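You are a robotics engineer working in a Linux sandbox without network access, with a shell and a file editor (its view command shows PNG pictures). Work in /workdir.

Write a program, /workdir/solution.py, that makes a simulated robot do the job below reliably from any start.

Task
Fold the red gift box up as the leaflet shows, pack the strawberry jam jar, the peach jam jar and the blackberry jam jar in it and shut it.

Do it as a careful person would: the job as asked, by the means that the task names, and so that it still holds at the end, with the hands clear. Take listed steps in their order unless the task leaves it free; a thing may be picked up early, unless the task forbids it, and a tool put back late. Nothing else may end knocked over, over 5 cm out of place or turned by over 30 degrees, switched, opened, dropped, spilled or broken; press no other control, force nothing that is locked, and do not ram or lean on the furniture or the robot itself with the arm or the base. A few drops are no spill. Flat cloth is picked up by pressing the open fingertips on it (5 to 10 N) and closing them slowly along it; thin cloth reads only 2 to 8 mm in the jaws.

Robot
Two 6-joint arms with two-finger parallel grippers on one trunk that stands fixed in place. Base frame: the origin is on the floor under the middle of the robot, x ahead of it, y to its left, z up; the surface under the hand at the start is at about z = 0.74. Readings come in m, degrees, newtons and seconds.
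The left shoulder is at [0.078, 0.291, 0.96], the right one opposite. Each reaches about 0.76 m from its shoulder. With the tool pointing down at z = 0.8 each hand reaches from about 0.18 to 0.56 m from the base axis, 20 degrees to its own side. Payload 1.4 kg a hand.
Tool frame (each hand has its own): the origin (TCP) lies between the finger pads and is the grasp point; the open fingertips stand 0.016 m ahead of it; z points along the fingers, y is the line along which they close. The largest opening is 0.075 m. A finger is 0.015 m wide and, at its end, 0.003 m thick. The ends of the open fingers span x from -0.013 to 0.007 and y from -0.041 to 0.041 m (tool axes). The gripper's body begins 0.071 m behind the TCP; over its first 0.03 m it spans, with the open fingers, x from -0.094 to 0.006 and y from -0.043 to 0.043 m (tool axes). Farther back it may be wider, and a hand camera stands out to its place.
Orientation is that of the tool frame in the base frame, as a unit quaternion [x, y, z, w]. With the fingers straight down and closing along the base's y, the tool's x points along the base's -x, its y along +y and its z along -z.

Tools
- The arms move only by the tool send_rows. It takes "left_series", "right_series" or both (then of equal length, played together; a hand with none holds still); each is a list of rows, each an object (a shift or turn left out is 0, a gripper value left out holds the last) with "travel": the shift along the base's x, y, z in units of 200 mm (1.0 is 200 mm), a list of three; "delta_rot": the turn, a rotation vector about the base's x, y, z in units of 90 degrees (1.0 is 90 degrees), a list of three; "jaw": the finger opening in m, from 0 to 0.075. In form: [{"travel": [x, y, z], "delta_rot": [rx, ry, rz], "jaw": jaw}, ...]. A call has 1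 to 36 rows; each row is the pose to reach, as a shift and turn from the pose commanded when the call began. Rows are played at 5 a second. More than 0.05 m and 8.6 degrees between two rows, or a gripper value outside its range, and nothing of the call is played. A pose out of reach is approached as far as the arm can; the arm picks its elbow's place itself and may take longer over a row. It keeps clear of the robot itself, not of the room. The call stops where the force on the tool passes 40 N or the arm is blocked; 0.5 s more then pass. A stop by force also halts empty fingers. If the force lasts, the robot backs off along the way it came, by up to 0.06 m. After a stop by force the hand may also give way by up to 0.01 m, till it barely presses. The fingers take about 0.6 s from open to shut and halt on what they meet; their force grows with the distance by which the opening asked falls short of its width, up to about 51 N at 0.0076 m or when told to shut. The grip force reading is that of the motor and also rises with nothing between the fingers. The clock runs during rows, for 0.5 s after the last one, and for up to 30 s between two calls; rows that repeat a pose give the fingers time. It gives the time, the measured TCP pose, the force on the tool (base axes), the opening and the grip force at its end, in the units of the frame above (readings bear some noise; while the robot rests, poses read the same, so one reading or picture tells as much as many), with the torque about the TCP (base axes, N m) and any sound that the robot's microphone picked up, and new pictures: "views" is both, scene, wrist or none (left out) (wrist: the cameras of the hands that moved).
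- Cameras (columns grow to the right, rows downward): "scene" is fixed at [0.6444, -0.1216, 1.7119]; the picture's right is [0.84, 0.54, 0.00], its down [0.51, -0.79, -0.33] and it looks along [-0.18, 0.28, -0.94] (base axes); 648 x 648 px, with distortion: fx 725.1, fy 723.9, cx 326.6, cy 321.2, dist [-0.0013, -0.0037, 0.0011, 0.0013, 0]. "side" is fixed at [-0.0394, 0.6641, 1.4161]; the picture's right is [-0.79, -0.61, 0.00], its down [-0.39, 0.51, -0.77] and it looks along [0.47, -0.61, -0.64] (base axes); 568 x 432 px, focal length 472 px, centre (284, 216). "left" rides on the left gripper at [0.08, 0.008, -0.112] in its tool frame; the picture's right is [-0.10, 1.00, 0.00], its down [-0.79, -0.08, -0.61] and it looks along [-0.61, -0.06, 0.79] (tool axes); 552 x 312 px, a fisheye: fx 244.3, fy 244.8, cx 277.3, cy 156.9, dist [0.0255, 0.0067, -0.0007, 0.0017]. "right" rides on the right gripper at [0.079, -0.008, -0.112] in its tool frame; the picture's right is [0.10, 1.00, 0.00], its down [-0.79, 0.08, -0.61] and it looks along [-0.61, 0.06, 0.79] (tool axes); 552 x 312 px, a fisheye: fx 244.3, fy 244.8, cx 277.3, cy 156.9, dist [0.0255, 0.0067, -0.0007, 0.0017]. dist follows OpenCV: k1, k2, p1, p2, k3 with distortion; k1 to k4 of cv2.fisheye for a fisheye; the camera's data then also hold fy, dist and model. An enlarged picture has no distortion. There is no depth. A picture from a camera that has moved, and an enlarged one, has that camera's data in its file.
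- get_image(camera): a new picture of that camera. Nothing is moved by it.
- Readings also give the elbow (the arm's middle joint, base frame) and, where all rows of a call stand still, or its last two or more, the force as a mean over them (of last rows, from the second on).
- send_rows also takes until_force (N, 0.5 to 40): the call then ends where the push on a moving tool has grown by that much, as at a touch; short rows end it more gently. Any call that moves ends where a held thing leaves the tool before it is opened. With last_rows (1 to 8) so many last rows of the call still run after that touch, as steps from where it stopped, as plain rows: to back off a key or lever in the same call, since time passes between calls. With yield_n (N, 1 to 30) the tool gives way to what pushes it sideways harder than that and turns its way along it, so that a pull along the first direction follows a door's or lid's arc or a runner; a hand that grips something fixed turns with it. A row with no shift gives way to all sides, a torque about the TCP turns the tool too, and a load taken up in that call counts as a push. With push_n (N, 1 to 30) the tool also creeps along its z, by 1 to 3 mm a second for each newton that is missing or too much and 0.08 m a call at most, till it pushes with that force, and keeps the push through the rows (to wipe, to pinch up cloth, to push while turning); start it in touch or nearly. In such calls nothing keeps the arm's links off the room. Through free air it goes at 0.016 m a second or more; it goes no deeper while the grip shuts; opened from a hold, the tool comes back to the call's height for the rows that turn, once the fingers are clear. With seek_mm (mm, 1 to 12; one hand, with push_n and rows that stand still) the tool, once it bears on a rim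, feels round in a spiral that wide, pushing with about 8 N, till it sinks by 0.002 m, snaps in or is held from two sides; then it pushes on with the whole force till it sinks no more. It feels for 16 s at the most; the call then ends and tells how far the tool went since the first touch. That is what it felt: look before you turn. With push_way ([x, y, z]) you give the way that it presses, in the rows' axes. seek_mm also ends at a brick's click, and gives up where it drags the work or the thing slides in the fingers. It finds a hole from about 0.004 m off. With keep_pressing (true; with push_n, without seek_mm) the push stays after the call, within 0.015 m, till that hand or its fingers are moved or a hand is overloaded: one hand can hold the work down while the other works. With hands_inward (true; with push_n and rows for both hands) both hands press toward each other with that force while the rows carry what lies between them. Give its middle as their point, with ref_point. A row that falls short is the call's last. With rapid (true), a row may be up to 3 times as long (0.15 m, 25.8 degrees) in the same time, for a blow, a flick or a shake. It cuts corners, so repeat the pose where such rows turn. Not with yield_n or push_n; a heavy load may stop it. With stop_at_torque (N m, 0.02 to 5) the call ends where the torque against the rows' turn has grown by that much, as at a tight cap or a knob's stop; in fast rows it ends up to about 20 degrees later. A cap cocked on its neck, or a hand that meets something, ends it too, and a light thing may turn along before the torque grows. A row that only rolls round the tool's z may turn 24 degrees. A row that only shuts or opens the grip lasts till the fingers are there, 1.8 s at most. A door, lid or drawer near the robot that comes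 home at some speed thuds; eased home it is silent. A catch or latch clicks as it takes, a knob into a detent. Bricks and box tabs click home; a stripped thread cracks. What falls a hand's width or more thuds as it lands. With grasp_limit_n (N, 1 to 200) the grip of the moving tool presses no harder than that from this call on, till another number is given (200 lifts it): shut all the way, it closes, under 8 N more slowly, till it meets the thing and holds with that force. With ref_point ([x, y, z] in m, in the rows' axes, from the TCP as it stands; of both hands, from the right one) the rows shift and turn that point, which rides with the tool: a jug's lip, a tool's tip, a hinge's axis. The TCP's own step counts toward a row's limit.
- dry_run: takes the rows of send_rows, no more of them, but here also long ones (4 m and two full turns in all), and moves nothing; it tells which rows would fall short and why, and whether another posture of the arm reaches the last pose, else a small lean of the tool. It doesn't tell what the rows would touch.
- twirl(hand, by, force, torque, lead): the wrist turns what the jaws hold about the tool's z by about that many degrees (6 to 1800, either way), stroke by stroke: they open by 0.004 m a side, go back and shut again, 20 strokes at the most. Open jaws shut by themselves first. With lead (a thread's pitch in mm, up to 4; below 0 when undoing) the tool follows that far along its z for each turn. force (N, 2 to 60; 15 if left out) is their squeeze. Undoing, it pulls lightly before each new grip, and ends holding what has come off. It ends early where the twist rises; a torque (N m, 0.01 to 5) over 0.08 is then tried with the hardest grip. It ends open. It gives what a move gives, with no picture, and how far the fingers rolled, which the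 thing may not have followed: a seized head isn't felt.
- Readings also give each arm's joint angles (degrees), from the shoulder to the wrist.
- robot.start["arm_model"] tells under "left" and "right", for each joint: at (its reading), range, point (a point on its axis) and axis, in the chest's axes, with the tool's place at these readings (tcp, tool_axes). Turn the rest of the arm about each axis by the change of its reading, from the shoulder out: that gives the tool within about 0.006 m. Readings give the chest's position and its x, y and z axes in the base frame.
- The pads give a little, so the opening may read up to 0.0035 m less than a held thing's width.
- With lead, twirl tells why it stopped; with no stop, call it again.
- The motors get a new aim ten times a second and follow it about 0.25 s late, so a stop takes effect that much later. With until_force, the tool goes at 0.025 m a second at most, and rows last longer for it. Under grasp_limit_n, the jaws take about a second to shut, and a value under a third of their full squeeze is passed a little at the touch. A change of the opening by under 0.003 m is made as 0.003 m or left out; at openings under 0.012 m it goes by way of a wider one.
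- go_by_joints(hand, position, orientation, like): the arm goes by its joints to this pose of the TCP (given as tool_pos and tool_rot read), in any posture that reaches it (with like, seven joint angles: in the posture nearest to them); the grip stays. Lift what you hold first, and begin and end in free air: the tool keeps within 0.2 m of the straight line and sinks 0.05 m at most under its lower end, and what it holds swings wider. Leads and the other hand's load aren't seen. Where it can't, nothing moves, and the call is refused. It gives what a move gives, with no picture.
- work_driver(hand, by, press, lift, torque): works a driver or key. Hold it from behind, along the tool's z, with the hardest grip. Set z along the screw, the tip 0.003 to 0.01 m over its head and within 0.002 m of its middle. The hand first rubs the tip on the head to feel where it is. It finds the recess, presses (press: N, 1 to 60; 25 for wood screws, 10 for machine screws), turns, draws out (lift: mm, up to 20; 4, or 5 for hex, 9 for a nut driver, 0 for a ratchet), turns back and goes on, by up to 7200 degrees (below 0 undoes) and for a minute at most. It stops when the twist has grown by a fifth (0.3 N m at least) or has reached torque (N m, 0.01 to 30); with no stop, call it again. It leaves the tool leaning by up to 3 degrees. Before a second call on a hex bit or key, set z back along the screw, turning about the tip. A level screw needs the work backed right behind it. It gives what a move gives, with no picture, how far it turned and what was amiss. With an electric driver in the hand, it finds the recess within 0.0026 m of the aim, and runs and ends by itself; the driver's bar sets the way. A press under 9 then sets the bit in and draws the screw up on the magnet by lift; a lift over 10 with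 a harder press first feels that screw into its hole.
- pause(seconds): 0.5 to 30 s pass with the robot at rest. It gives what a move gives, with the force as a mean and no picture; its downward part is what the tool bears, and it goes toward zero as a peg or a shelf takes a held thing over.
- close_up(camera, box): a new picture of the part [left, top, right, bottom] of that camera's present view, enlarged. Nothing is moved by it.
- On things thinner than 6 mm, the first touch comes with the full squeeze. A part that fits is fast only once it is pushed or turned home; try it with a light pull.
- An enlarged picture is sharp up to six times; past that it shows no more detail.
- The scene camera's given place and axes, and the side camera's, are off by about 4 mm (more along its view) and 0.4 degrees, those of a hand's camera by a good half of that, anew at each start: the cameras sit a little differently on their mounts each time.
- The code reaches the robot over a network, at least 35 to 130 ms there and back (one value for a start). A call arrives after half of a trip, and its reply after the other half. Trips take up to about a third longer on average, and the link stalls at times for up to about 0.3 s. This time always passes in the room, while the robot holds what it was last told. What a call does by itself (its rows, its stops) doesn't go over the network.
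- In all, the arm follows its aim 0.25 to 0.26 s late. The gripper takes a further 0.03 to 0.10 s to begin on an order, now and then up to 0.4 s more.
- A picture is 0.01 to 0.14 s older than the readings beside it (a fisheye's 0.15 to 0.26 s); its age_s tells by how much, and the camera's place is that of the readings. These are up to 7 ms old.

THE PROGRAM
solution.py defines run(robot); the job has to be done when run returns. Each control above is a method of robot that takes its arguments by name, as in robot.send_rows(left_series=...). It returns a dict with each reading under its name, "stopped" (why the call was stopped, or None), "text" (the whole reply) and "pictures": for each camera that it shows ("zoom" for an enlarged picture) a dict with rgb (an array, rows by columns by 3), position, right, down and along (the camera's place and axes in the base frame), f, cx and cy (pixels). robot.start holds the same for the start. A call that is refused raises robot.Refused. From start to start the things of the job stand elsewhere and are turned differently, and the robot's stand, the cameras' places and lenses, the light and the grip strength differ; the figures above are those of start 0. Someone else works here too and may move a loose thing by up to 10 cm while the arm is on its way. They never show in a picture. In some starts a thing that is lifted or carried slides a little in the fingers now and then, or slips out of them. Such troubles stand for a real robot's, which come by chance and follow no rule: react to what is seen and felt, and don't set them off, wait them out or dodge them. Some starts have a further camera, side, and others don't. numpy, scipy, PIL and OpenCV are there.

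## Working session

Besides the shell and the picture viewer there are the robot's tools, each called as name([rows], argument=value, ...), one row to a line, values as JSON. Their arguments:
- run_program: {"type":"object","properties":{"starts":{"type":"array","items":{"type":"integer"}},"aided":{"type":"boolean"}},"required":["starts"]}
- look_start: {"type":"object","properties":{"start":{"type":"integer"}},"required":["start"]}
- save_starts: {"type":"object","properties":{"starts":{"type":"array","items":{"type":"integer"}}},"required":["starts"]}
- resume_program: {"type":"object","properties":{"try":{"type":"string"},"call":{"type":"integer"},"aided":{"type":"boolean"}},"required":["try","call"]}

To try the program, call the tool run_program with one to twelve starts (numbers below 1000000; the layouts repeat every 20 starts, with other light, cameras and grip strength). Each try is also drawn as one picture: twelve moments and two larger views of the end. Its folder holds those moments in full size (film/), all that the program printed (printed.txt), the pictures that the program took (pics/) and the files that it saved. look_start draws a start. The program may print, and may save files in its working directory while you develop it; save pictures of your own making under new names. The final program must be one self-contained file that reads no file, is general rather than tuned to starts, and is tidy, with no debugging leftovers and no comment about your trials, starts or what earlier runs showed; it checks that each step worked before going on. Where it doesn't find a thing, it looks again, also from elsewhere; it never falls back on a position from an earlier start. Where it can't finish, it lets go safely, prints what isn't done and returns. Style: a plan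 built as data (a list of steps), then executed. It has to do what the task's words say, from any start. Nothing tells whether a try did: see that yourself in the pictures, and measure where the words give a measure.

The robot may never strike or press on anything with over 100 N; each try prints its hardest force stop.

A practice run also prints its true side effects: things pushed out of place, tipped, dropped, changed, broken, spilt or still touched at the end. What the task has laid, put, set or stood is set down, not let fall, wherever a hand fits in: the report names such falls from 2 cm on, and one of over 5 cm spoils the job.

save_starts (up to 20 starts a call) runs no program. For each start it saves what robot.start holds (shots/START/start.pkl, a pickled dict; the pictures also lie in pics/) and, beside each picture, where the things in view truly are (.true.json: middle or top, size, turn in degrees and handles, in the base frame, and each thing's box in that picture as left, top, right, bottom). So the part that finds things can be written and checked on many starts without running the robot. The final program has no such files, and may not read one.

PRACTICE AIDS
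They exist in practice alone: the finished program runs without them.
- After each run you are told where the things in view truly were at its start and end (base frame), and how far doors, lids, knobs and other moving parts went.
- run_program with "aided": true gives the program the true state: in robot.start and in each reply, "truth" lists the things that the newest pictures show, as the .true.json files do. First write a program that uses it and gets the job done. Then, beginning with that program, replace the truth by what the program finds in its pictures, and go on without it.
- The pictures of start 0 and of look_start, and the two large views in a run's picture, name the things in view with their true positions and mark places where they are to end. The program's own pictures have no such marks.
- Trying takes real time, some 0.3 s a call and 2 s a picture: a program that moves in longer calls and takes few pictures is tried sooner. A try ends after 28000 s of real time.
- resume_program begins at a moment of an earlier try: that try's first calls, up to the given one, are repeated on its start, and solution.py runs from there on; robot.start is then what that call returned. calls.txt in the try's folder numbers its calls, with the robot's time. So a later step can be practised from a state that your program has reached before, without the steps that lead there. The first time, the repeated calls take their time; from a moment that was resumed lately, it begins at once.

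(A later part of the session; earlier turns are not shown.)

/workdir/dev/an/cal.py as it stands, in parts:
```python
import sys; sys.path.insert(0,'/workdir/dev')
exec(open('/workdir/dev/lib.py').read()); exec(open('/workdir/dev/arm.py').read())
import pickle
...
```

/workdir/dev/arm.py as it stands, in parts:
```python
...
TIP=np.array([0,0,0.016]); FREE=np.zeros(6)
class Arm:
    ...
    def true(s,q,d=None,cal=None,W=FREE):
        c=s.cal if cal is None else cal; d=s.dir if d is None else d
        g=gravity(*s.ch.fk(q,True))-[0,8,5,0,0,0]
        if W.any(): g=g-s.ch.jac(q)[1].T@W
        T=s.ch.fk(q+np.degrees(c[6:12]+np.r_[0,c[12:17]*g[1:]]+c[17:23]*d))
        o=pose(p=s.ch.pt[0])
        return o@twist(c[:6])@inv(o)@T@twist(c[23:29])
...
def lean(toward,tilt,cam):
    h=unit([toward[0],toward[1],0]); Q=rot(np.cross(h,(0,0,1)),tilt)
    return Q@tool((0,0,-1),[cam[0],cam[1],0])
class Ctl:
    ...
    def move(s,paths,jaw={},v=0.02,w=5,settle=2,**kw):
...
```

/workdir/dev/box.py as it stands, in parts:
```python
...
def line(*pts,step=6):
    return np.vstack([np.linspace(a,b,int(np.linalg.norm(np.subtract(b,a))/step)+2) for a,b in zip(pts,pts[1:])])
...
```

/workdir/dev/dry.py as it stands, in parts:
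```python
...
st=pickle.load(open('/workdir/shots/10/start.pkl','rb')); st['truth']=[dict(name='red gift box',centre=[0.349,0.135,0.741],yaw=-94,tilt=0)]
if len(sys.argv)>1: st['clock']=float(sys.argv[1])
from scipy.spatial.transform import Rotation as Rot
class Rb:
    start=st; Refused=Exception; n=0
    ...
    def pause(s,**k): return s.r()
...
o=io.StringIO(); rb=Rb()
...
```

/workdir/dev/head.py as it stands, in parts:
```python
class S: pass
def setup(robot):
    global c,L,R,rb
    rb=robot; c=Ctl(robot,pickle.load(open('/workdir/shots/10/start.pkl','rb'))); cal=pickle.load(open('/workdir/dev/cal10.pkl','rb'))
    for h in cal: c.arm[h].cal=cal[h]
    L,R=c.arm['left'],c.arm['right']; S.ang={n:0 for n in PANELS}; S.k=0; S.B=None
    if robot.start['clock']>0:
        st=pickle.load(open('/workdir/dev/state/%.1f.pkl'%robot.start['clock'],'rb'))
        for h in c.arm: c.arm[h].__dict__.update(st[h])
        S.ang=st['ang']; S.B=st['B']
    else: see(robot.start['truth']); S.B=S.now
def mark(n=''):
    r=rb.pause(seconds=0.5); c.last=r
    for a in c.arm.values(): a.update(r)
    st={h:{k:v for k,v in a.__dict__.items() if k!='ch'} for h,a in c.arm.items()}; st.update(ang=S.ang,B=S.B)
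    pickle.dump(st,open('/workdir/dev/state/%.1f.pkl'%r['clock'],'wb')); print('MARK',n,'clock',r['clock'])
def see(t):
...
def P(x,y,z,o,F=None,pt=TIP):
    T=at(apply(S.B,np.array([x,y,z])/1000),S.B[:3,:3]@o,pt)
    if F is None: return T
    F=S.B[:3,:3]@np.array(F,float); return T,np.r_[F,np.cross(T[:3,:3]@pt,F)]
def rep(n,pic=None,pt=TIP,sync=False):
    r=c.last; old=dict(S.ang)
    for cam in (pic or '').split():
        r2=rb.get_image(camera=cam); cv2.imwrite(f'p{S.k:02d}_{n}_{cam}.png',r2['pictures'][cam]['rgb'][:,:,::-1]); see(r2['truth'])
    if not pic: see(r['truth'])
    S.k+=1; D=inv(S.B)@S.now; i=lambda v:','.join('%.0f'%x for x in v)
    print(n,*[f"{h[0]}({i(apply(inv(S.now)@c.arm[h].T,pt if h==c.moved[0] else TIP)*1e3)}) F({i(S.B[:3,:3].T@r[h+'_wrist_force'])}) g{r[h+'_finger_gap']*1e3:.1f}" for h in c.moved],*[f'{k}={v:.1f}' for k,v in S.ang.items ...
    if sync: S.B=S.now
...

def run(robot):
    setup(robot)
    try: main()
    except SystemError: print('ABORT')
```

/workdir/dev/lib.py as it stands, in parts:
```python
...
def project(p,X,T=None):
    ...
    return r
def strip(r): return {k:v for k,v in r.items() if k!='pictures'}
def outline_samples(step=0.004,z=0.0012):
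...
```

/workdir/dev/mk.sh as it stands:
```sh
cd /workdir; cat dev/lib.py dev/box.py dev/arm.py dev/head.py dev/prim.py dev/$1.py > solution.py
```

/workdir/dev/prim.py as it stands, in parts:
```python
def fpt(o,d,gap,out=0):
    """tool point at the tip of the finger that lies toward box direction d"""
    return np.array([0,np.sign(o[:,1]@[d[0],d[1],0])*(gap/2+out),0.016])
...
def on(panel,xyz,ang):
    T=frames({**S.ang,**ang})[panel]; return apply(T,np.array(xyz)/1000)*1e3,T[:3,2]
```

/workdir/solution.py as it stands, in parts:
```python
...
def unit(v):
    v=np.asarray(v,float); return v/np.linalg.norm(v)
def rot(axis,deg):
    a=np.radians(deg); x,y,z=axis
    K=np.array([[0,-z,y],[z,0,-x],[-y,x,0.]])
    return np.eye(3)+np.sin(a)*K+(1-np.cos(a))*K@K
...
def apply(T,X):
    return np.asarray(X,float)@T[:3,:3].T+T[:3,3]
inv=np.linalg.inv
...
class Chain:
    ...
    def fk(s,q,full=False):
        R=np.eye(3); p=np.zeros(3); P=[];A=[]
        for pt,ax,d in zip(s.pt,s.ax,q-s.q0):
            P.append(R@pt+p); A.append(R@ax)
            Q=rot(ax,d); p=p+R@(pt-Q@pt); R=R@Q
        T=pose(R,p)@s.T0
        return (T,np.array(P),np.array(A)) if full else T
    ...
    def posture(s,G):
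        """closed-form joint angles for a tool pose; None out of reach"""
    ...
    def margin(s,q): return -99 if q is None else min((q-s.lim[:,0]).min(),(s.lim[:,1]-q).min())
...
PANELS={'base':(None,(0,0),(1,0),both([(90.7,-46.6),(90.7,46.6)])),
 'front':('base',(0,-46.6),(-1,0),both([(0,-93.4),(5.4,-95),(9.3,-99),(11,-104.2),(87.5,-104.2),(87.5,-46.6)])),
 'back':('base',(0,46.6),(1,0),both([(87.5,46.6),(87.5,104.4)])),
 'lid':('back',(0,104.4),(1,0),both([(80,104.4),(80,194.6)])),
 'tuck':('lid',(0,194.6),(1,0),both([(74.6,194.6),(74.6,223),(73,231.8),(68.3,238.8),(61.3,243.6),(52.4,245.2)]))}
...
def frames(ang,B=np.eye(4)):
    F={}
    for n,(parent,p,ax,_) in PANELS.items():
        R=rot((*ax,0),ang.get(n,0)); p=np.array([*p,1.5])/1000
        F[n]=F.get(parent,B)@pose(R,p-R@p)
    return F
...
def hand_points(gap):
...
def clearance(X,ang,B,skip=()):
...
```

run_program(starts=[10], aided=true)

```text
start 10: the program ran to its end; ended at 127 s after 41 calls; force stops 0; side effects: gift left inner is still touched; picture: runs/028_start10/film.png
truly, at the start (base frame, m): red gift box middle [0.349, 0.135, 0.741], turned -94.0 degrees; strawberry jam jar middle [0.284, -0.252, 0.761], turned -77.0 degrees; red gift box inside top [0.353, 0.135, 0.743], turned -94.0 degrees; peach jam jar middle [0.357, -0.235, 0.761], turned -77.0 degrees; blackberry jam jar middle [0.43, -0.218, 0.761], turned -77.0 degrees; tasting jar tray middle [0.357, -0.235, 0.746], turned -77.0 degrees; red gift box front wall middle [0.274, 0.14, 0.741], turned to 0.0 degrees (shut 90.0, open 0.0); red gift box right front ear middle [0.268, 0.033, 0.741], turned to -0.0 degrees (shut 90.0, open 0.0); red gift box right outer wall middle [0.341, 0.015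, 0.741], turned to -0.0 degrees (shut 90.0, open 0.0); red gift box right inner wall middle [0.336, -0.049, 0.741], turned to -0.0 degrees (shut 90.0, open 0.0); red gift box back wall middle [0.425, 0.13, 0.741], turned to -0.0 degrees (shut 90.0, open 0.0); red gift box right wall top middle [0.338, -0.017, 0.741], turned to -0.0 degrees (shut 90.0, open 0.0); red gift box right back ear middle [0.415, 0.022, 0.741], turned to 0.0 degrees (shut 90.0, open 0.0); red gift box left front ear middle [0.283, 0.247, 0.741], turned to -0.0 degrees (shut 90.0, open 0.0); red gift box left outer wall middle [0.358, 0.255, 0.741], turned to -0.0 degrees (shut 90.0, open 0.0); red gift box left back ear middle [0.43, 0.237, 0.741], turned to 0.0 degrees (shut 90.0, open 0.0)
truly, at the end (base frame, m): red gift box middle [0.356, 0.056, 0.742], turned -87.0 degrees; strawberry jam jar middle [0.284, -0.252, 0.761], turned -77.0 degrees; red gift box inside top [0.36, 0.056, 0.743], turned -87.0 degrees; peach jam jar middle [0.357, -0.235, 0.761], turned -77.0 degrees; blackberry jam jar middle [0.43, -0.218, 0.761], turned -77.0 degrees; red gift box left inner wall middle [0.349, 0.218, 0.769], turned to 75.5 degrees (shut 90.0, open 0.0); red gift box left wall top middle [0.349, 0.208, 0.742], turned to 0.5 degrees (shut 90.0, open 0.0); red gift box left outer wall middle [0.35, 0.176, 0.742], turned to 0.1 degrees (shut 90.0, open 0.0); red gift box left front ear middle [0.277, 0.16, 0.742], turned to 0.2 degrees (shut 90.0, open 0.0); red gift box left back ear middle [0.425, 0.167, 0.742], turned to 0.1 degrees (shut 90.0, open 0.0); red gift box left lid wing middle [0.5, 0.163, 0.742], turned to 0.0 degrees (shut 90.0, open 0.0); red gift box front wall middle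 [0.281, 0.052, 0.742], turned to 0.2 degrees (shut 90.0, open 0.0); red gift box back wall middle [0.432, 0.059, 0.742], turned to -0.0 degrees (shut 90.0, open 0.0); tasting jar tray middle [0.357, -0.235, 0.746], turned -77.0 degrees; red gift box right inner wall middle [0.365, -0.128, 0.742], turned to 0.0 degrees (shut 90.0, open 0.0); red gift box lid middle [0.505, 0.063, 0.742], turned to 0.0 degrees (shut 90.0, open 0.0)
truly, parts that move: red gift box front wall turns from 90 (shut) to 0 (open) degrees: 0 at the start, 0 to 0.3 on the way, 0.2 at the end; red gift box right front ear turns from 90 (shut) to 0 (open) degrees: -0 at the start, -0 to -0 on the way, -0 at the end; red gift box right outer wall turns from 90 (shut) to 0 (open) degrees: -0 at the start, -0 to -0 on the way, -0 at the end; red gift box right inner wall turns from 90 (shut) to 0 (open) degrees: -0 at the start, -0 to -0 on the way, 0 at the end; red gift box back wall turns from 90 (shut) to 0 (open) degrees: -0 at the start, -0.1 to 0.6 on the way, -0 at the end; red gift box right wall top turns from 90 (shut) to 0 (open) degrees: -0 at the start, -0 to -0 on the way, 0 at the end; red gift box right back ear turns from 90 (shut) to 0 (open) degrees: 0 at the start, 0 to 0 on the way, 0 at the end; red gift box left front ear turns from 90 (shut) to 0 (open) degrees: -0 at the start, -0 to 0.3 on the way, 0.2 at the end
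press l(-155,30,4) F(0,1,18) g63.7 box -0,0,0,2,0 
squeeze l(-155,30,4) F(-1,1,17) g55.1 topL=-0.6 innerL=0.7 box -3,-0,0,2,0 
roll15 S8.7 l(-155,30,4) F(-1,-3,15) g54.5 topL=1.1 innerL=16.0 box -3,-0,0,2,0 
roll30 S10.4 l(-154,30,4) F(-0,-3,14) g51.8 innerL=30.6 box -3,-0,0,2,0 
roll45 S11.1 l(-154,30,4) F(-2,-2,15) g51.8 innerL=45.2 box -3,-0,0,2,0 
roll55 S9.5 l(-154,30,4) F(-1,-3,15) g51.8 topL=0.7 innerL=55.8 box -3,-0,0,2,0 
open l(-156,28,8) F(3,4,-2) g74.6 topL=-1.2 innerL=24.3 box -3,-0,0,2,0 
wait l(-177,28,39) F(3,4,-2) g74.6 box 0,0,0,2,0 
straddle l(-186,-3,23) F(-0,-0,2) g31.7 box 2,0,0,2,0 
pinch l(-185,-3,26) F(-1,-1,3) g2.3 topL=1.8 innerL=36.7 box 5,0,0,2,0 
MARK  clock 48.4
to70 l(-168,0,38) F(-2,3,5) g2.3 topL=4.8 innerL=65.5 box 1,-2,0,2,0 
rest l(-195,-1,25) F(4,-4,2) g35.3 outerL=1.0 topL=1.3 innerL=30.7 box 12,-0,0,2,0 
to90 l(-155,2,39) F(-1,3,5) g2.3 outerL=-0.2 topL=4.9 innerL=84.7 box 0,-2,0,2,0 
rest l(-198,1,25) F(3,-3,1) g35.3 outerL=0.4 topL=0.9 innerL=39.4 box 16,0,1,2,0 
to110 l(-143,-2,36) F(-1,-5,6) g2.3 back=0.6 outerL=-0.2 topL=4.4 innerL=104.4 box -0,1,-0,2,1 
rest l(-198,0,31) F(3,-5,2) g35.3 back=-0.0 topL=0.7 innerL=48.1 box 24,5,2,2,0 
to130 l(-131,-2,28) F(-2,-4,6) g2.3 topL=2.5 innerL=129.8 box -0,1,0,2,0 
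rest l(-179,-1,37) F(1,2,-2) g35.3 outerL=1.0 topL=1.4 innerL=66.1 box 19,4,2,2,0 
to145 l(-125,-3,20) F(-3,-5,6) g2.3 outerL=-0.1 innerL=144.3 box -1,0,-0,2,0 
rest l(-157,2,36) F(2,4,-2) g35.3 innerL=76.5 box 7,1,2,2,0
```

```bash
cd /workdir; head -20 runs/028_start10/calls.txt | cut -c1-150
```

```text
1 2.6 s send_rows
2 4.5 s send_rows
3 5.5 s send_rows
4 6.5 s send_rows
5 7.5 s send_rows
6 8.5 s send_rows
7 11.3 s send_rows
8 17.8 s send_rows
9 19.0 s send_rows
10 21.4 s send_rows
11 24.0 s send_rows
12 26.0 s send_rows
13 27.8 s send_rows
14 30.5 s send_rows
15 36.1 s pause
16 36.2 s get_image
17 38.8 s send_rows
18 44.3 s send_rows
19 47.1 s send_rows
20 47.2 s get_image
```

View /workdir/runs/028_start10/film.png

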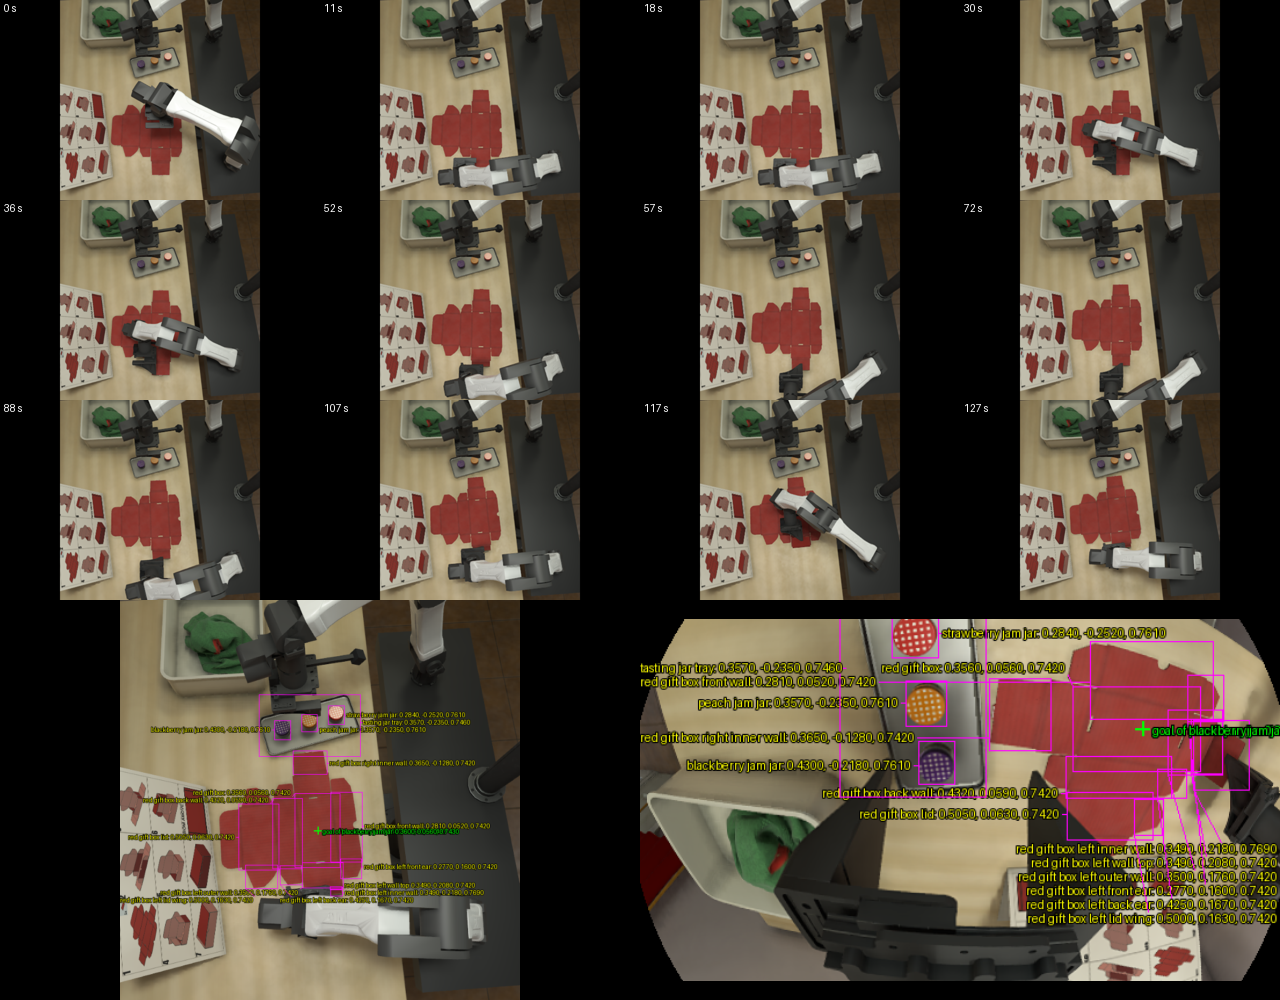

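```bash
cd /workdir; sed -n 21p runs/028_start10/calls.txt; cat > dev/e11.py <<'E'
def main():
    out=(-1,0); cam=(0,-1); h='left'; o=lambda ln:lean(out,ln,cam)
    def grip(a,r=35,z=1.5,F=None,rel=90,pt=TIP):
        p,n=on('innerL',(-155.7-r,0,z),{'innerL':a,'topL':0,'outerL':0}); return P(*p,o(a-rel),F,pt)
    def fold(a): c.move({h:[grip(b,F=(0,0,-5)) for b in np.linspace(S.ang['innerL']+5,a,8)]},w=4); rep(f'to{a}')
    def release(a,a0):
        c.move({h:[grip(b) for b in np.linspace(a,a0,8)]},w=4)
        c.move({h:[grip(a0)]},jaw={h:0.04},settle=5); rep('rest',sync=True)
    def regrip():
        c.move({h:[grip(max(40,S.ang['innerL']))]}); c.move({h:[grip(max(40,S.ang['innerL']))]},jaw={h:0},settle=5)
    fold(95); release(95,45); regrip()
    fold(95); release(95,45); regrip()
    fold(95); rb.pause(seconds=30); rb.pause(seconds=30); c.last=rb.pause(seconds=1); rep('held'); release(95,45)
    c.last=rb.pause(seconds=30); rep('later'); regrip()
    fold(140)
    for g in np.arange(0.008,0.075,0.011):
        c.move({h:[grip(140,z=0,pt=fpt(o(0),out,g))]},jaw={h:g},grasp_limit_n=200)
    pt=fpt(o(0),out,0.074); rep('opened',pt=pt,sync=True)
    c.move({h:[grip(140,z=0,rel=140,pt=pt)]}); rep('upright','scene',pt=pt,sync=True); mark()
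    for a in (150,160,165,170,175,180,175,170,165,160,150,140):
        c.move({h:[grip(a,z=0,rel=a,pt=pt)]},v=0.002,settle=3); rep(f'push{a}',pt=pt); print(c.last['left_wrist_force'],(c.arm[h].goal-c.arm[h].q).round(2))
    c.move({h:[grip(a,z=0,rel=a,pt=pt,r=40) for a in (130,120,110)]+[grip(100,z=0,rel=100,pt=pt,r=70)]}); rep('free','scene')
E
sh dev/mk.sh e11; python3 dev/dry.py 48.4
```

```text
21 48.4 s pause
dry ok, calls 37
```

resume_program(try="028_start10", call=21, aided=true)

```text
start 10: the program ran to its end; ended at 231 s after 44 calls; force stops 0; side effects: none; picture: runs/029_start10/film.png
truly, at the start (base frame, m): red gift box middle [0.349, 0.135, 0.741], turned -94.0 degrees; strawberry jam jar middle [0.284, -0.252, 0.761], turned -77.0 degrees; red gift box inside top [0.353, 0.135, 0.743], turned -94.0 degrees; peach jam jar middle [0.357, -0.235, 0.761], turned -77.0 degrees; blackberry jam jar middle [0.43, -0.218, 0.761], turned -77.0 degrees; tasting jar tray middle [0.357, -0.235, 0.746], turned -77.0 degrees; red gift box front wall middle [0.274, 0.14, 0.741], turned to 0.0 degrees (shut 90.0, open 0.0); red gift box right front ear middle [0.268, 0.033, 0.741], turned to -0.0 degrees (shut 90.0, open 0.0); red gift box right outer wall middle [0.341, 0.015, 0.741], turned to -0.0 degrees (shut 90.0, open 0.0); red gift box right inner wall middle [0.336, -0.049, 0.741], turned to -0.0 degrees (shut 90.0, open 0.0); red gift box back wall middle [0.425, 0.13, 0.741], turned to -0.0 degrees (shut 90.0, open 0.0); red gift box right wall top middle [0.338, -0.017, 0.741], turned to -0.0 degrees (shut 90.0, open 0.0); red gift box right back ear middle [0.415, 0.022, 0.741], turned to 0.0 degrees (shut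 90.0, open 0.0); red gift box left front ear middle [0.283, 0.247, 0.741], turned to -0.0 degrees (shut 90.0, open 0.0); red gift box left outer wall middle [0.358, 0.255, 0.741], turned to -0.0 degrees (shut 90.0, open 0.0); red gift box left back ear middle [0.43, 0.237, 0.741], turned to 0.0 degrees (shut 90.0, open 0.0)
truly, at the end (base frame, m): red gift box middle [0.361, 0.093, 0.742], turned -88.0 degrees; strawberry jam jar middle [0.284, -0.252, 0.761], turned -77.0 degrees; red gift box inside top [0.365, 0.093, 0.743], turned -88.0 degrees; peach jam jar middle [0.357, -0.235, 0.761], turned -77.0 degrees; blackberry jam jar middle [0.43, -0.218, 0.761], turned -77.0 degrees; red gift box left outer wall middle [0.356, 0.213, 0.742], turned to 0.1 degrees (shut 90.0, open 0.0); red gift box left inner wall middle [0.354, 0.265, 0.764], turned to 55.0 degrees (shut 90.0, open 0.0); red gift box left wall top middle [0.355, 0.246, 0.742], turned to -1.3 degrees (shut 90.0, open 0.0); red gift box left front ear middle [0.283, 0.198, 0.742], turned to 0.2 degrees (shut 90.0, open 0.0); red gift box left back ear middle [0.431, 0.203, 0.742], turned to 0.1 degrees (shut 90.0, open 0.0); red gift box front wall middle [0.285, 0.091, 0.742], turned to 0.1 degrees (shut 90.0, open 0.0); red gift box back wall middle [0.436, 0.096, 0.742], turned to -0.0 degrees (shut 90.0, open 0.0); red gift box left lid wing middle [0.506, 0.199, 0.742], turned to 0.0 degrees (shut 90.0, open 0.0); red gift box lid middle [0.51, 0.099, 0.742], turned to 0.0 degrees (shut 90.0, open 0.0); tasting jar tray middle [0.357, -0.235, 0.746], turned -77.0 degrees; red gift box right inner wall middle [0.367, -0.09, 0.742], turned to 0.0 degrees (shut 90.0, open 0.0)
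truly, parts that move: red gift box front wall turns from 90 (shut) to 0 (open) degrees: 0 at the start, 0 to 0.1 on the way, 0.1 at the end; red gift box right front ear turns from 90 (shut) to 0 (open) degrees: -0 at the start, -0 to 0.1 on the way, 0.1 at the end; red gift box right outer wall turns from 90 (shut) to 0 (open) degrees: -0 at the start, -0 to -0 on the way, 0 at the end; red gift box right inner wall turns from 90 (shut) to 0 (open) degrees: -0 at the start, -0 to -0 on the way, 0 at the end; red gift box back wall turns from 90 (shut) to 0 (open) degrees: -0 at the start, -0.1 to 0.3 on the way, -0 at the end; red gift box right wall top turns from 90 (shut) to 0 (open) degrees: -0 at the start, -0 to -0 on the way, -0 at the end; red gift box right back ear turns from 90 (shut) to 0 (open) degrees: 0 at the start, 0 to 0.1 on the way, 0.1 at the end; red gift box left front ear turns from 90 (shut) to 0 (open) degrees: -0 at the start, -0 to 0.3 on the way, 0.2 at the end
to95 l(-152,-2,40) F(1,1,9) g2.3 innerL=92.1 box 1,-2,-1,2,0 
rest l(-181,-3,28) F(3,-3,2) g40.3 topL=-0.1 innerL=45.0 box -1,2,0,2,0 
to95 l(-152,1,39) F(-0,-1,6) g2.3 topL=1.6 innerL=92.1 box 0,-2,0,2,0 
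rest l(-180,-3,26) F(3,-4,2) g40.3 topL=-0.5 innerL=45.3 box -2,1,0,2,0 
to95 l(-152,-5,38) F(0,1,7) g2.3 topL=1.2 innerL=92.8 box 0,-2,-1,2,0 
held l(-152,-2,38) F(-0,1,7) g2.3 innerL=93.5 box 0,-2,0,2,0 
rest l(-179,-3,26) F(3,-4,1) g40.3 topL=-0.4 innerL=45.4 box -1,4,1,2,0 
later l(-179,-3,26) F(1,-2,2) g40.3 box 0,0,-0,2,0 
to140 l(-127,-2,26) F(-0,-4,7) g2.3 topL=2.1 innerL=137.1 box 1,1,-0,2,0 
opened l(-160,3,64) F(-7,-1,10) g72.6 topL=1.4 innerL=71.2 box 9,1,1,1,0 
upright l(-167,4,25) F(1,4,-2) g73.6 topL=-1.4 innerL=54.9 box 35,5,4,2,0 
MARK  clock 204.3
push150 l(-128,-1,20) F(-2,-3,2) g73.6 box 0,0,0,2,0 
[-3.2, 2.1, 1.7] [ 0.36  0.25 -0.47  0.22  0.09  0.06]
push160 l(-125,-1,16) F(-2,-3,1) g73.6 box 0,0,0,2,0 
[-3.3, 1.6, 1.2] [ 0.33  0.29 -0.3  -0.09  0.14  0.15]
push165 l(-124,1,13) F(-2,-2,2) g73.6 box 0,0,0,2,0 
[-2.0, 1.8, 2.1] [ 0.33  0.45 -0.29  0.32  0.05  0.14]
push170 l(-123,2,9) F(-2,-3,2) g73.6 box 0,0,0,2,0 
[-2.8, 1.7, 1.9] [ 0.37  0.22 -0.21  0.58  0.01  0.18]
push175 l(-122,1,7) F(0,1,2) g73.6 box 0,0,0,2,0 
[0.9, 0.0, 1.5] [ 0.3   0.37 -0.23  0.15  0.14  0.  ]
push180 l(-123,-3,3) F(-0,1,1) g73.6 box 0,0,0,2,0 
[0.6, 0.3, 1.2] [ 0.21  0.51 -0.89  0.29  0.05  0.03]
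push175 l(-124,-5,5) F(1,-1,-2) g73.6 box 0,0,0,2,0 
[-0.6, -1.1, -1.8] [ 0.16  0.29 -1.08  0.22  0.05  0.02]
push170 l(-123,-4,9) F(1,-0,-2) g73.6 box 0,0,0,2,0 
[-0.1, -0.9, -1.8] [ 0.2   0.43 -0.96  0.36  0.16 -0.1 ]
push165 l(-124,-2,12) F(0,-1,-2) g73.6 box 0,0,0,2,0 
[-0.5, -0.1, -1.7] [ 0.2   0.58 -0.96  0.54  0.16  0.22]
push160 l(-126,-1,16) F(0,-1,-3) g73.6 box 0,0,0,2,0 
[-0.8, -0.3, -3.0] [ 0.38  0.26 -0.25 -0.11  0.16  0.4 ]
push150 l(-127,-1,20) F(2,-0,-2) g73.6 box 0,0,0,2,0 
[0.0, -1.9, -2.0] [ 0.17  0.26 -0.41  0.17  0.19  0.31]
push140 l(-131,1,26) F(2,4,-1) g73.6 box 0,0,0,2,0 
[3.6, -2.3, -1.1] [ 0.18  0.42 -0.31  0.22  0.04  0.42]
free l(-111,-1,72) F(0,-0,-3) g73.6 box 0,0,0,2,0
```

```bash
cd /workdir; cat > dev/e11.py <<'E'
def main():
    out=(-1,0); cam=(0,-1); h='left'; o=lambda ln:lean(out,ln,cam)
    def grip(a,r=35,z=1.5,F=None,rel=90,pt=TIP):
        p,n=on('innerL',(-155.7-r,0,z),{'innerL':a,'topL':0,'outerL':0}); return P(*p,o(a-rel),F,pt)
    def fold(a): c.move({h:[grip(b,F=(0,0,-5)) for b in np.linspace(S.ang['innerL']+5,a,8)]},w=4); rep(f'to{a}',sync=True)
    fold(145)
    for g,rel in ((0.008,100),(0.014,112),(0.02,125),(0.03,145)):
        pt=fpt(o(0),out,g); c.move({h:[grip(148,z=0,pt=pt,rel=rel,F=(0,0,-5))]},jaw={h:g},grasp_limit_n=200); rep('opened',pt=pt)
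    rep('upright','scene',pt=pt,sync=True); mark()
    for a in (150,160,165,170,175,180,185,175,170,165,160,150,140):
        c.move({h:[grip(min(a,178),z=0,rel=min(a,178),pt=pt,F=(0,0,-5 if a<181 else -15))]},v=0.002,settle=3); rep(f'push{a}',pt=pt); print(c.last['left_wrist_force'],(c.arm[h].goal-c.arm[h].q).round(2))
    c.move({h:[grip(a,z=0,rel=a,pt=pt,r=40) for a in (130,120,110)]+[grip(100,z=0,rel=100,pt=pt,r=70)]},jaw={h:0.05}); rep('free','scene')
E
sh dev/mk.sh e11; python3 dev/dry.py 48.4
```

```text
dry ok, calls 19
```

resume_program(try="028_start10", call=21, aided=true)

```text
start 10: the program ran to its end; ended at 89 s after 22 calls; force stops 0; side effects: none; picture: runs/030_start10/film.png
truly, at the start (base frame, m): red gift box middle [0.349, 0.135, 0.741], turned -94.0 degrees; strawberry jam jar middle [0.284, -0.252, 0.761], turned -77.0 degrees; red gift box inside top [0.353, 0.135, 0.743], turned -94.0 degrees; peach jam jar middle [0.357, -0.235, 0.761], turned -77.0 degrees; blackberry jam jar middle [0.43, -0.218, 0.761], turned -77.0 degrees; tasting jar tray middle [0.357, -0.235, 0.746], turned -77.0 degrees; red gift box front wall middle [0.274, 0.14, 0.741], turned to 0.0 degrees (shut 90.0, open 0.0); red gift box right front ear middle [0.268, 0.033, 0.741], turned to -0.0 degrees (shut 90.0, open 0.0); red gift box right outer wall middle [0.341, 0.015, 0.741], turned to -0.0 degrees (shut 90.0, open 0.0); red gift box right inner wall middle [0.336, -0.049, 0.741], turned to -0.0 degrees (shut 90.0, open 0.0); red gift box back wall middle [0.425, 0.13, 0.741], turned to -0.0 degrees (shut 90.0, open 0.0); red gift box right wall top middle [0.338, -0.017, 0.741], turned to -0.0 degrees (shut 90.0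, open 0.0); red gift box right back ear middle [0.415, 0.022, 0.741], turned to 0.0 degrees (shut 90.0, open 0.0); red gift box left front ear middle [0.283, 0.247, 0.741], turned to -0.0 degrees (shut 90.0, open 0.0); red gift box left outer wall middle [0.358, 0.255, 0.741], turned to -0.0 degrees (shut 90.0, open 0.0); red gift box left back ear middle [0.43, 0.237, 0.741], turned to 0.0 degrees (shut 90.0, open 0.0)
truly, at the end (base frame, m): red gift box middle [0.348, 0.132, 0.741], turned -93.0 degrees; strawberry jam jar middle [0.284, -0.252, 0.761], turned -77.0 degrees; red gift box inside top [0.352, 0.131, 0.743], turned -93.0 degrees; peach jam jar middle [0.357, -0.235, 0.761], turned -77.0 degrees; blackberry jam jar middle [0.43, -0.218, 0.761], turned -77.0 degrees; red gift box left inner wall middle [0.357, 0.28, 0.771], turned to 92.5 degrees (shut 90.0, open 0.0); red gift box left wall top middle [0.357, 0.284, 0.743], turned to 12.0 degrees (shut 90.0, open 0.0); red gift box left outer wall middle [0.355, 0.251, 0.742], turned to 0.5 degrees (shut 90.0, open 0.0); red gift box left back ear middle [0.428, 0.235, 0.742], turned to 0.1 degrees (shut 90.0, open 0.0); red gift box left front ear middle [0.28, 0.243, 0.742], turned to 0.2 degrees (shut 90.0, open 0.0); red gift box left lid wing middle [0.503, 0.223, 0.742], turned to 0.0 degrees (shut 90.0, open 0.0); red gift box back wall middle [0.423, 0.127, 0.741], turned to 0.0 degrees (shut 90.0, open 0.0); red gift box front wall middle [0.273, 0.136, 0.742], turned to 0.1 degrees (shut 90.0, open 0.0); tasting jar tray middle [0.357, -0.235, 0.746], turned -77.0 degrees; red gift box lid middle [0.497, 0.123, 0.742], turned to 0.0 degrees (shut 90.0, open 0.0); red gift box right inner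 wall middle [0.337, -0.052, 0.742], turned to 0.0 degrees (shut 90.0, open 0.0)
truly, parts that move: red gift box front wall turns from 90 (shut) to 0 (open) degrees: 0 at the start, 0 to 0.1 on the way, 0.1 at the end; red gift box right front ear turns from 90 (shut) to 0 (open) degrees: -0 at the start, -0 to 0.1 on the way, 0.1 at the end; red gift box right outer wall turns from 90 (shut) to 0 (open) degrees: -0 at the start, -0 to -0 on the way, -0 at the end; red gift box right inner wall turns from 90 (shut) to 0 (open) degrees: -0 at the start, -0 to -0 on the way, 0 at the end; red gift box back wall turns from 90 (shut) to 0 (open) degrees: -0 at the start, -0 to 0.2 on the way, 0 at the end; red gift box right wall top turns from 90 (shut) to 0 (open) degrees: -0 at the start, -0 to -0 on the way, -0 at the end; red gift box right back ear turns from 90 (shut) to 0 (open) degrees: 0 at the start, 0 to 0 on the way, 0 at the end; red gift box left front ear turns from 90 (shut) to 0 (open) degrees: -0 at the start, -0 to 0.3 on the way, 0.2 at the end
to145 l(-124,-1,24) F(0,-3,8) g2.3 innerL=142.9 box 1,-1,0,2,0 
opened l(-124,-1,20) F(2,2,2) g7.9 topL=5.2 innerL=146.1 box -2,-0,0,2,0 
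opened l(-123,-0,17) F(2,3,1) g14.5 topL=4.7 innerL=151.0 box -2,-0,0,1,0 
opened l(-125,0,17) F(2,3,0) g20.1 topL=5.4 innerL=150.3 box -2,-0,0,1,0 
opened l(-129,-0,17) F(1,4,0) g30.0 topL=5.0 innerL=147.4 box -2,-0,0,1,0 
upright l(-129,-0,17) F(1,4,0) g30.0 box -2,-0,0,2,0 
MARK  clock 63.7
push150 l(-128,-0,16) F(0,4,-0) g30.0 innerL=150.0 box 0,-0,0,1,0 
[3.8, -0.7, -0.3] [ 0.21 -0.3  -0.83  1.51 -0.2   0.52]
push160 l(-126,-0,12) F(-1,1,4) g30.0 topL=10.0 innerL=154.8 box 0,-0,0,1,0 
[1.2, 1.3, 4.3] [ 0.6   0.05 -0.95  1.43  0.15  0.49]
push165 l(-126,-0,11) F(-1,-1,5) g30.4 topL=12.2 box 0,-0,0,1,0 
[-1.0, 1.4, 4.9] [ 0.61  0.38 -0.93  1.07  0.04  0.61]
push170 l(-125,-0,10) F(-2,0,8) g30.4 topL=15.8 box 0,-0,0,1,0 
[0.4, 1.9, 7.5] [ 0.39  0.64 -0.88  0.81 -0.42  0.49]
push175 l(-125,-0,8) F(-1,-0,8) g30.4 topL=19.9 box 0,-0,0,1,0 
[0.0, 1.4, 8.0] [ 0.43  0.73 -0.7   0.43 -0.41  0.43]
push180 l(-124,-0,6) F(-2,1,9) g30.4 topL=25.7 box 0,-0,0,1,0 
[0.8, 1.7, 9.2] [ 0.37  0.75 -0.7   0.41 -0.4   0.36]
push185 l(-124,0,7) F(-2,-2,18) g30.4 box 0,-0,0,1,0 
[-1.5, 2.0, 17.8] [ 0.35  0.87 -0.68  0.42 -0.42  0.34]
push175 l(-124,-1,6) F(0,0,2) g30.4 box 0,-0,0,1,0 
[0.0, -0.5, 2.5] [ 0.18  0.34 -0.66  0.64 -0.57  0.21]
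push170 l(-124,-1,6) F(-0,-1,-0) g30.4 topL=24.5 box 0,-0,0,1,0 
[-1.4, 0.1, -0.5] [ 0.17 -0.11 -0.63  0.93 -0.39  0.27]
push165 l(-124,-1,7) F(1,-1,0) g30.4 topL=23.5 box 0,-0,0,1,0 
[-0.8, -1.0, 0.1] [ 0.14 -0.52 -0.59  1.19 -0.31  0.11]
push160 l(-124,-1,8) F(2,-0,-1) g30.0 topL=20.7 box 0,-0,0,1,0 
[-0.3, -1.8, -1.4] [ 0.02 -0.94 -0.39  1.18 -0.23  0.11]
push150 l(-126,-1,14) F(1,-1,-1) g30.0 topL=16.7 innerL=145.7 box -1,-0,0,1,0 
[-1.1, -1.3, -0.6] [ 0.04 -0.79 -0.62  1.39 -0.14  0.25]
push140 l(-130,-1,19) F(0,0,-2) g30.0 topL=15.5 innerL=134.5 box -1,-0,0,1,0 
[0.1, -0.5, -2.0] [ 0.07 -0.91 -0.46  1.11 -0.13  0.27]
free l(-133,3,72) F(0,-1,-1) g50.2 outerL=0.5 topL=12.0 innerL=92.5 box 2,0,1,1,0
```

```bash
cd /workdir; cat > /tmp/lay.py <<'E'
import json,glob,pickle,numpy as np,cv2
exec(open('/workdir/dev/lib.py').read())
names=set(); tiles=[]
for s in range(20):
    th={}
    for f in glob.glob(f'/workdir/shots/{s}/pics/*.true.json'):
        for t in json.load(open(f))['things']: th[t['name']]=t
    names|=set(th)
    st=pickle.load(open(f'/workdir/shots/{s}/start.pkl','rb')); p=st['pictures']['scene']
    X,Y=np.meshgrid(np.arange(0.80,0.0,-0.0032),np.arange(0.62,-0.45,-0.0032),indexing='ij')
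    uv=project(p,np.c_[X.ravel(),Y.ravel(),np.full(X.size,0.74)]).astype('f4').reshape(*X.shape,2)
    im=cv2.remap(p['rgb'],uv[...,0],uv[...,1],cv2.INTER_LINEAR)[:,:,::-1].copy()
    px=lambda x,y:(int((0.62-y)/0.0032),int((0.8-x)/0.0032))
    for y in (0.3,-0.3): cv2.circle(im,px(0.06,y),4,(0,255,255),-1)
    cv2.line(im,px(0.15,0.62),px(0.15,-0.45),(0,255,255),1); cv2.drawMarker(im,px(0.33,0),(0,255,0),0,8)
    b=th['red gift box']; cv2.putText(im,f"{s} {b['centre'][0]:.2f},{b['centre'][1]:.2f},{b['yaw']:.0f}{' S' if 'side' in st['pictures'] else ''}",(2,14),0,0.5,(255,255,255),1)
    tiles.append(im)
cv2.imwrite('/tmp/lay.png',np.vstack([np.hstack(tiles[i:i+4]) for i in range(0,20,4)]))
print([n for n in names if 'gift' not in n])
E
python3 /tmp/lay.py
```

```text
['peach jam jar', 'strawberry jam jar', 'blackberry jam jar', 'washing basket', 'tasting jar tray', 'green t-shirt']
```

View /tmp/lay.png

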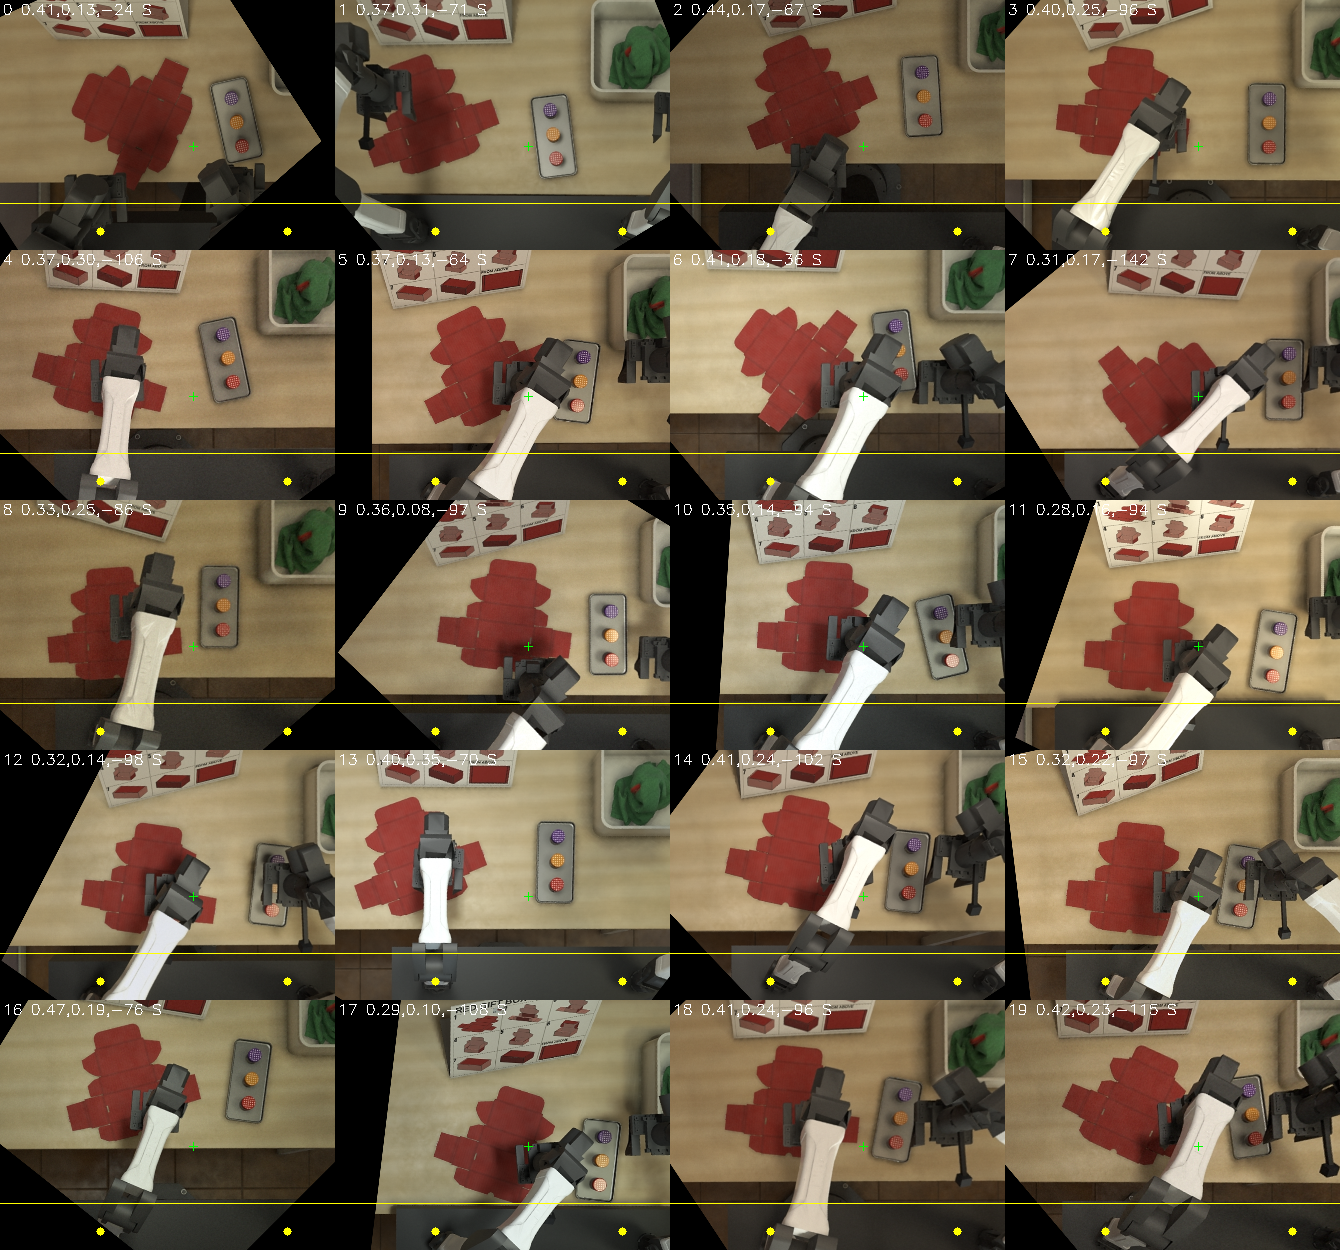

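```bash
cd /workdir
python3 - <<'E'
import re
s=open('/workdir/dev/head.py').read()
s=s.replace("""        st=pickle.load(open('/workdir/dev/state/%.1f.pkl'%robot.start['clock'],'rb'))
""","""        import os; f=key(robot.start); f=f if os.path.exists(f) else '/workdir/dev/state/%.1f.pkl'%robot.start['clock']
        st=pickle.load(open(f,'rb'))
""")
s=s.replace("""def mark(n=''):""","""def key(r): return '/workdir/dev/state/%.1f_%.0f.pkl'%(r['clock'],sum(r['left_joint angles'])+sum(r['right_joint angles']))
def mark(n=''):""")
s=s.replace("open('/workdir/dev/state/%.1f.pkl'%r['clock'],'wb')","open(key(r),'wb')")
s=s.replace("""def run(robot):""","""from scipy.spatial.distance import cdist
def body(h,G,gap):
    a=c.arm[h]; q=a.ch.posture(G)
    if q is None: return None
    T,J,A=a.ch.fk(q,True); H=apply(G,hand_points(gap)[::2]); K=np.vstack([np.linspace(u,v,8) for u,v in zip([J[1],J[2],J[3],J[4]],[J[2],J[3],J[4],J[5]])])
    return np.vstack([H,K]),np.r_[np.zeros(len(H)),np.full(len(K),0.04)],q
def audit(h,path,gap,other=None,angs=None,skip=()):
    o='left' if h=='right' else 'right'; O=body(o,c.arm[o].aim if other is None else other[0],c.arm[o].jaw if other is None else other[1]); w={}
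    for i,G in enumerate(path):
        G=G[0] if isinstance(G,tuple) else G; g=gap[i] if np.ndim(gap) else gap; b=body(h,G,g)
        if b is None: print('  check',h,i,'unreachable'); continue
        X,r,q=b; d=clearance(X[r==0],{**S.ang,**(angs[i] if angs else {})},S.B,skip); d['joints']=c.arm[h].ch.margin(q)/1e3
        d['arms']=(cdist(X,O[0])-r[:,None]-O[1]).min(); d['mount']=(np.hypot(np.maximum(X[:,0]-0.15,0),np.maximum(X[:,2]-0.93,0))-r)[:-32].min()
        for k,v in d.items():
            if v<w.get(k,(1,))[0]: w[k]=(v,i)
    print('  check',h,{k:(round(v*1e3),i) for k,(v,i) in w.items() if v<0.008 or k in('arms','joints','mount')})
def run(robot):""")
open('/workdir/dev/head.py','w').write(s)
s=open('/workdir/dev/dry.py').read()
s=s.replace("if len(sys.argv)>1: st['clock']=float(sys.argv[1])","""if len(sys.argv)>1:
    import glob; st['clock']=float(sys.argv[1]); f=sorted(glob.glob('/workdir/dev/state/%s[._]*pkl'%sys.argv[1]),key=os.path.getmtime)[-1]; k0=G['key']; G['key']=lambda r:f if r['clock']>0 else '/tmp/dry.pkl'
else: G['key']=lambda r:'/tmp/dry.pkl'""")
open('/workdir/dev/dry.py','w').write(s)
E
cat >> dev/prim.py <<'E'
def face(panel,ang):
    """hinge point, direction along the panel (away from hinge), inner normal: box frame, mm"""
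    _,p,ax,_=PANELS[panel]; T=frames({**S.ang,**ang})[panel]
    return apply(T,np.array([*p,1.5])/1000)*1e3,T[:3,:3]@np.cross((*ax,0),(0,0,1))*1,T[:3,2]
def hook(e,u,n,o,lap):
    """fingertip place that bears on a panel with edge e; o tool axes"""
    d=-o[:,2]; k=np.cross(u,n); d=unit(d-k*(d@k))
    return e-1.5*n-lap*(d if d@n>0 else u)
E
cat > dev/e12.py <<'E'
def main():
    h='left'; out=(0,-1); cam=(1,0); g=0.04
    print(S.ang['front'],apply(inv(S.B),L.T[:3,3]),apply(inv(S.B),R.T[:3,3]))
    oh=lean((-1,-0.5),30,(0,-1)); H=P(55,28,7,oh)
    o=lambda ln:lean((1,0),20,(0,-1))@np.eye(3) if 0 else rot((1,0,0),-ln)@lean((1,0),20,(-1,0))
    path=[];angs=[]
    for a in [13,13]+list(range(20,176,10)):
        O=o(np.interp(a,[13,90,150],[-15,-10,-5])); p,u,n=face('front',{'front':a}); lap=np.interp(a,[13,40,90,140],[9,11,13,15])
        F=np.interp(a,[13,50,90,140],[3,2.5,1,0])*-u+n*np.interp(a,[13,150],[0.7,2.5])
        path.append(P(*hook(p+57.6*u+[-50,0,0],u,n,O,lap),O,F,fpt(O,out,g))); angs.append({'front':a})
    audit('right',[H],0.05,(path[-1][0],g)); audit(h,path,g,(H,0.05),angs)
E
sh dev/mk.sh e12; python3 dev/dry.py 80.7; python3 -c "
exec(open('/workdir/solution.py').read())
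class S: ang={}
for n in ('front','back','innerL','ear_fL'): print(n,face(n,{n:30}))"
```

```text
dry ok, calls 0
  check right {'table': (-7, 0), 'base': (-1, 0), 'back': (-1, 0), 'ear_bR': (-1, 0), 'outerR': (3, 0), 'joints': (46, 0), 'arms': (73, 0), 'mount': (153, 0)}
  check left {'table': (-67, 7), 'base': (-1, 13), 'front': (-1, 16), 'back': (-1, 2), 'ear_fL': (-1, 9), 'outerL': (7, 7), 'joints': (27, 17), 'arms': (21, 7), 'mount': (76, 17)}
front (array([  0. , -46.6,   1.5]), array([ 0.   ,  0.866, -0.5  ]), array([0.   , 0.5  , 0.866]))
back (array([ 0. , 46.6,  1.5]), array([ 0.   , -0.866, -0.5  ]), array([ 0.   , -0.5  ,  0.866]))
innerL (array([-155.7,    0. ,    1.5]), array([ 0.866,  0.   , -0.5  ]), array([0.5  , 0.   , 0.866]))
ear_fL (array([-87.4,   0. ,   1.5]), array([ 0.866,  0.   , -0.5  ]), array([0.5  , 0.   , 0.866]))
```

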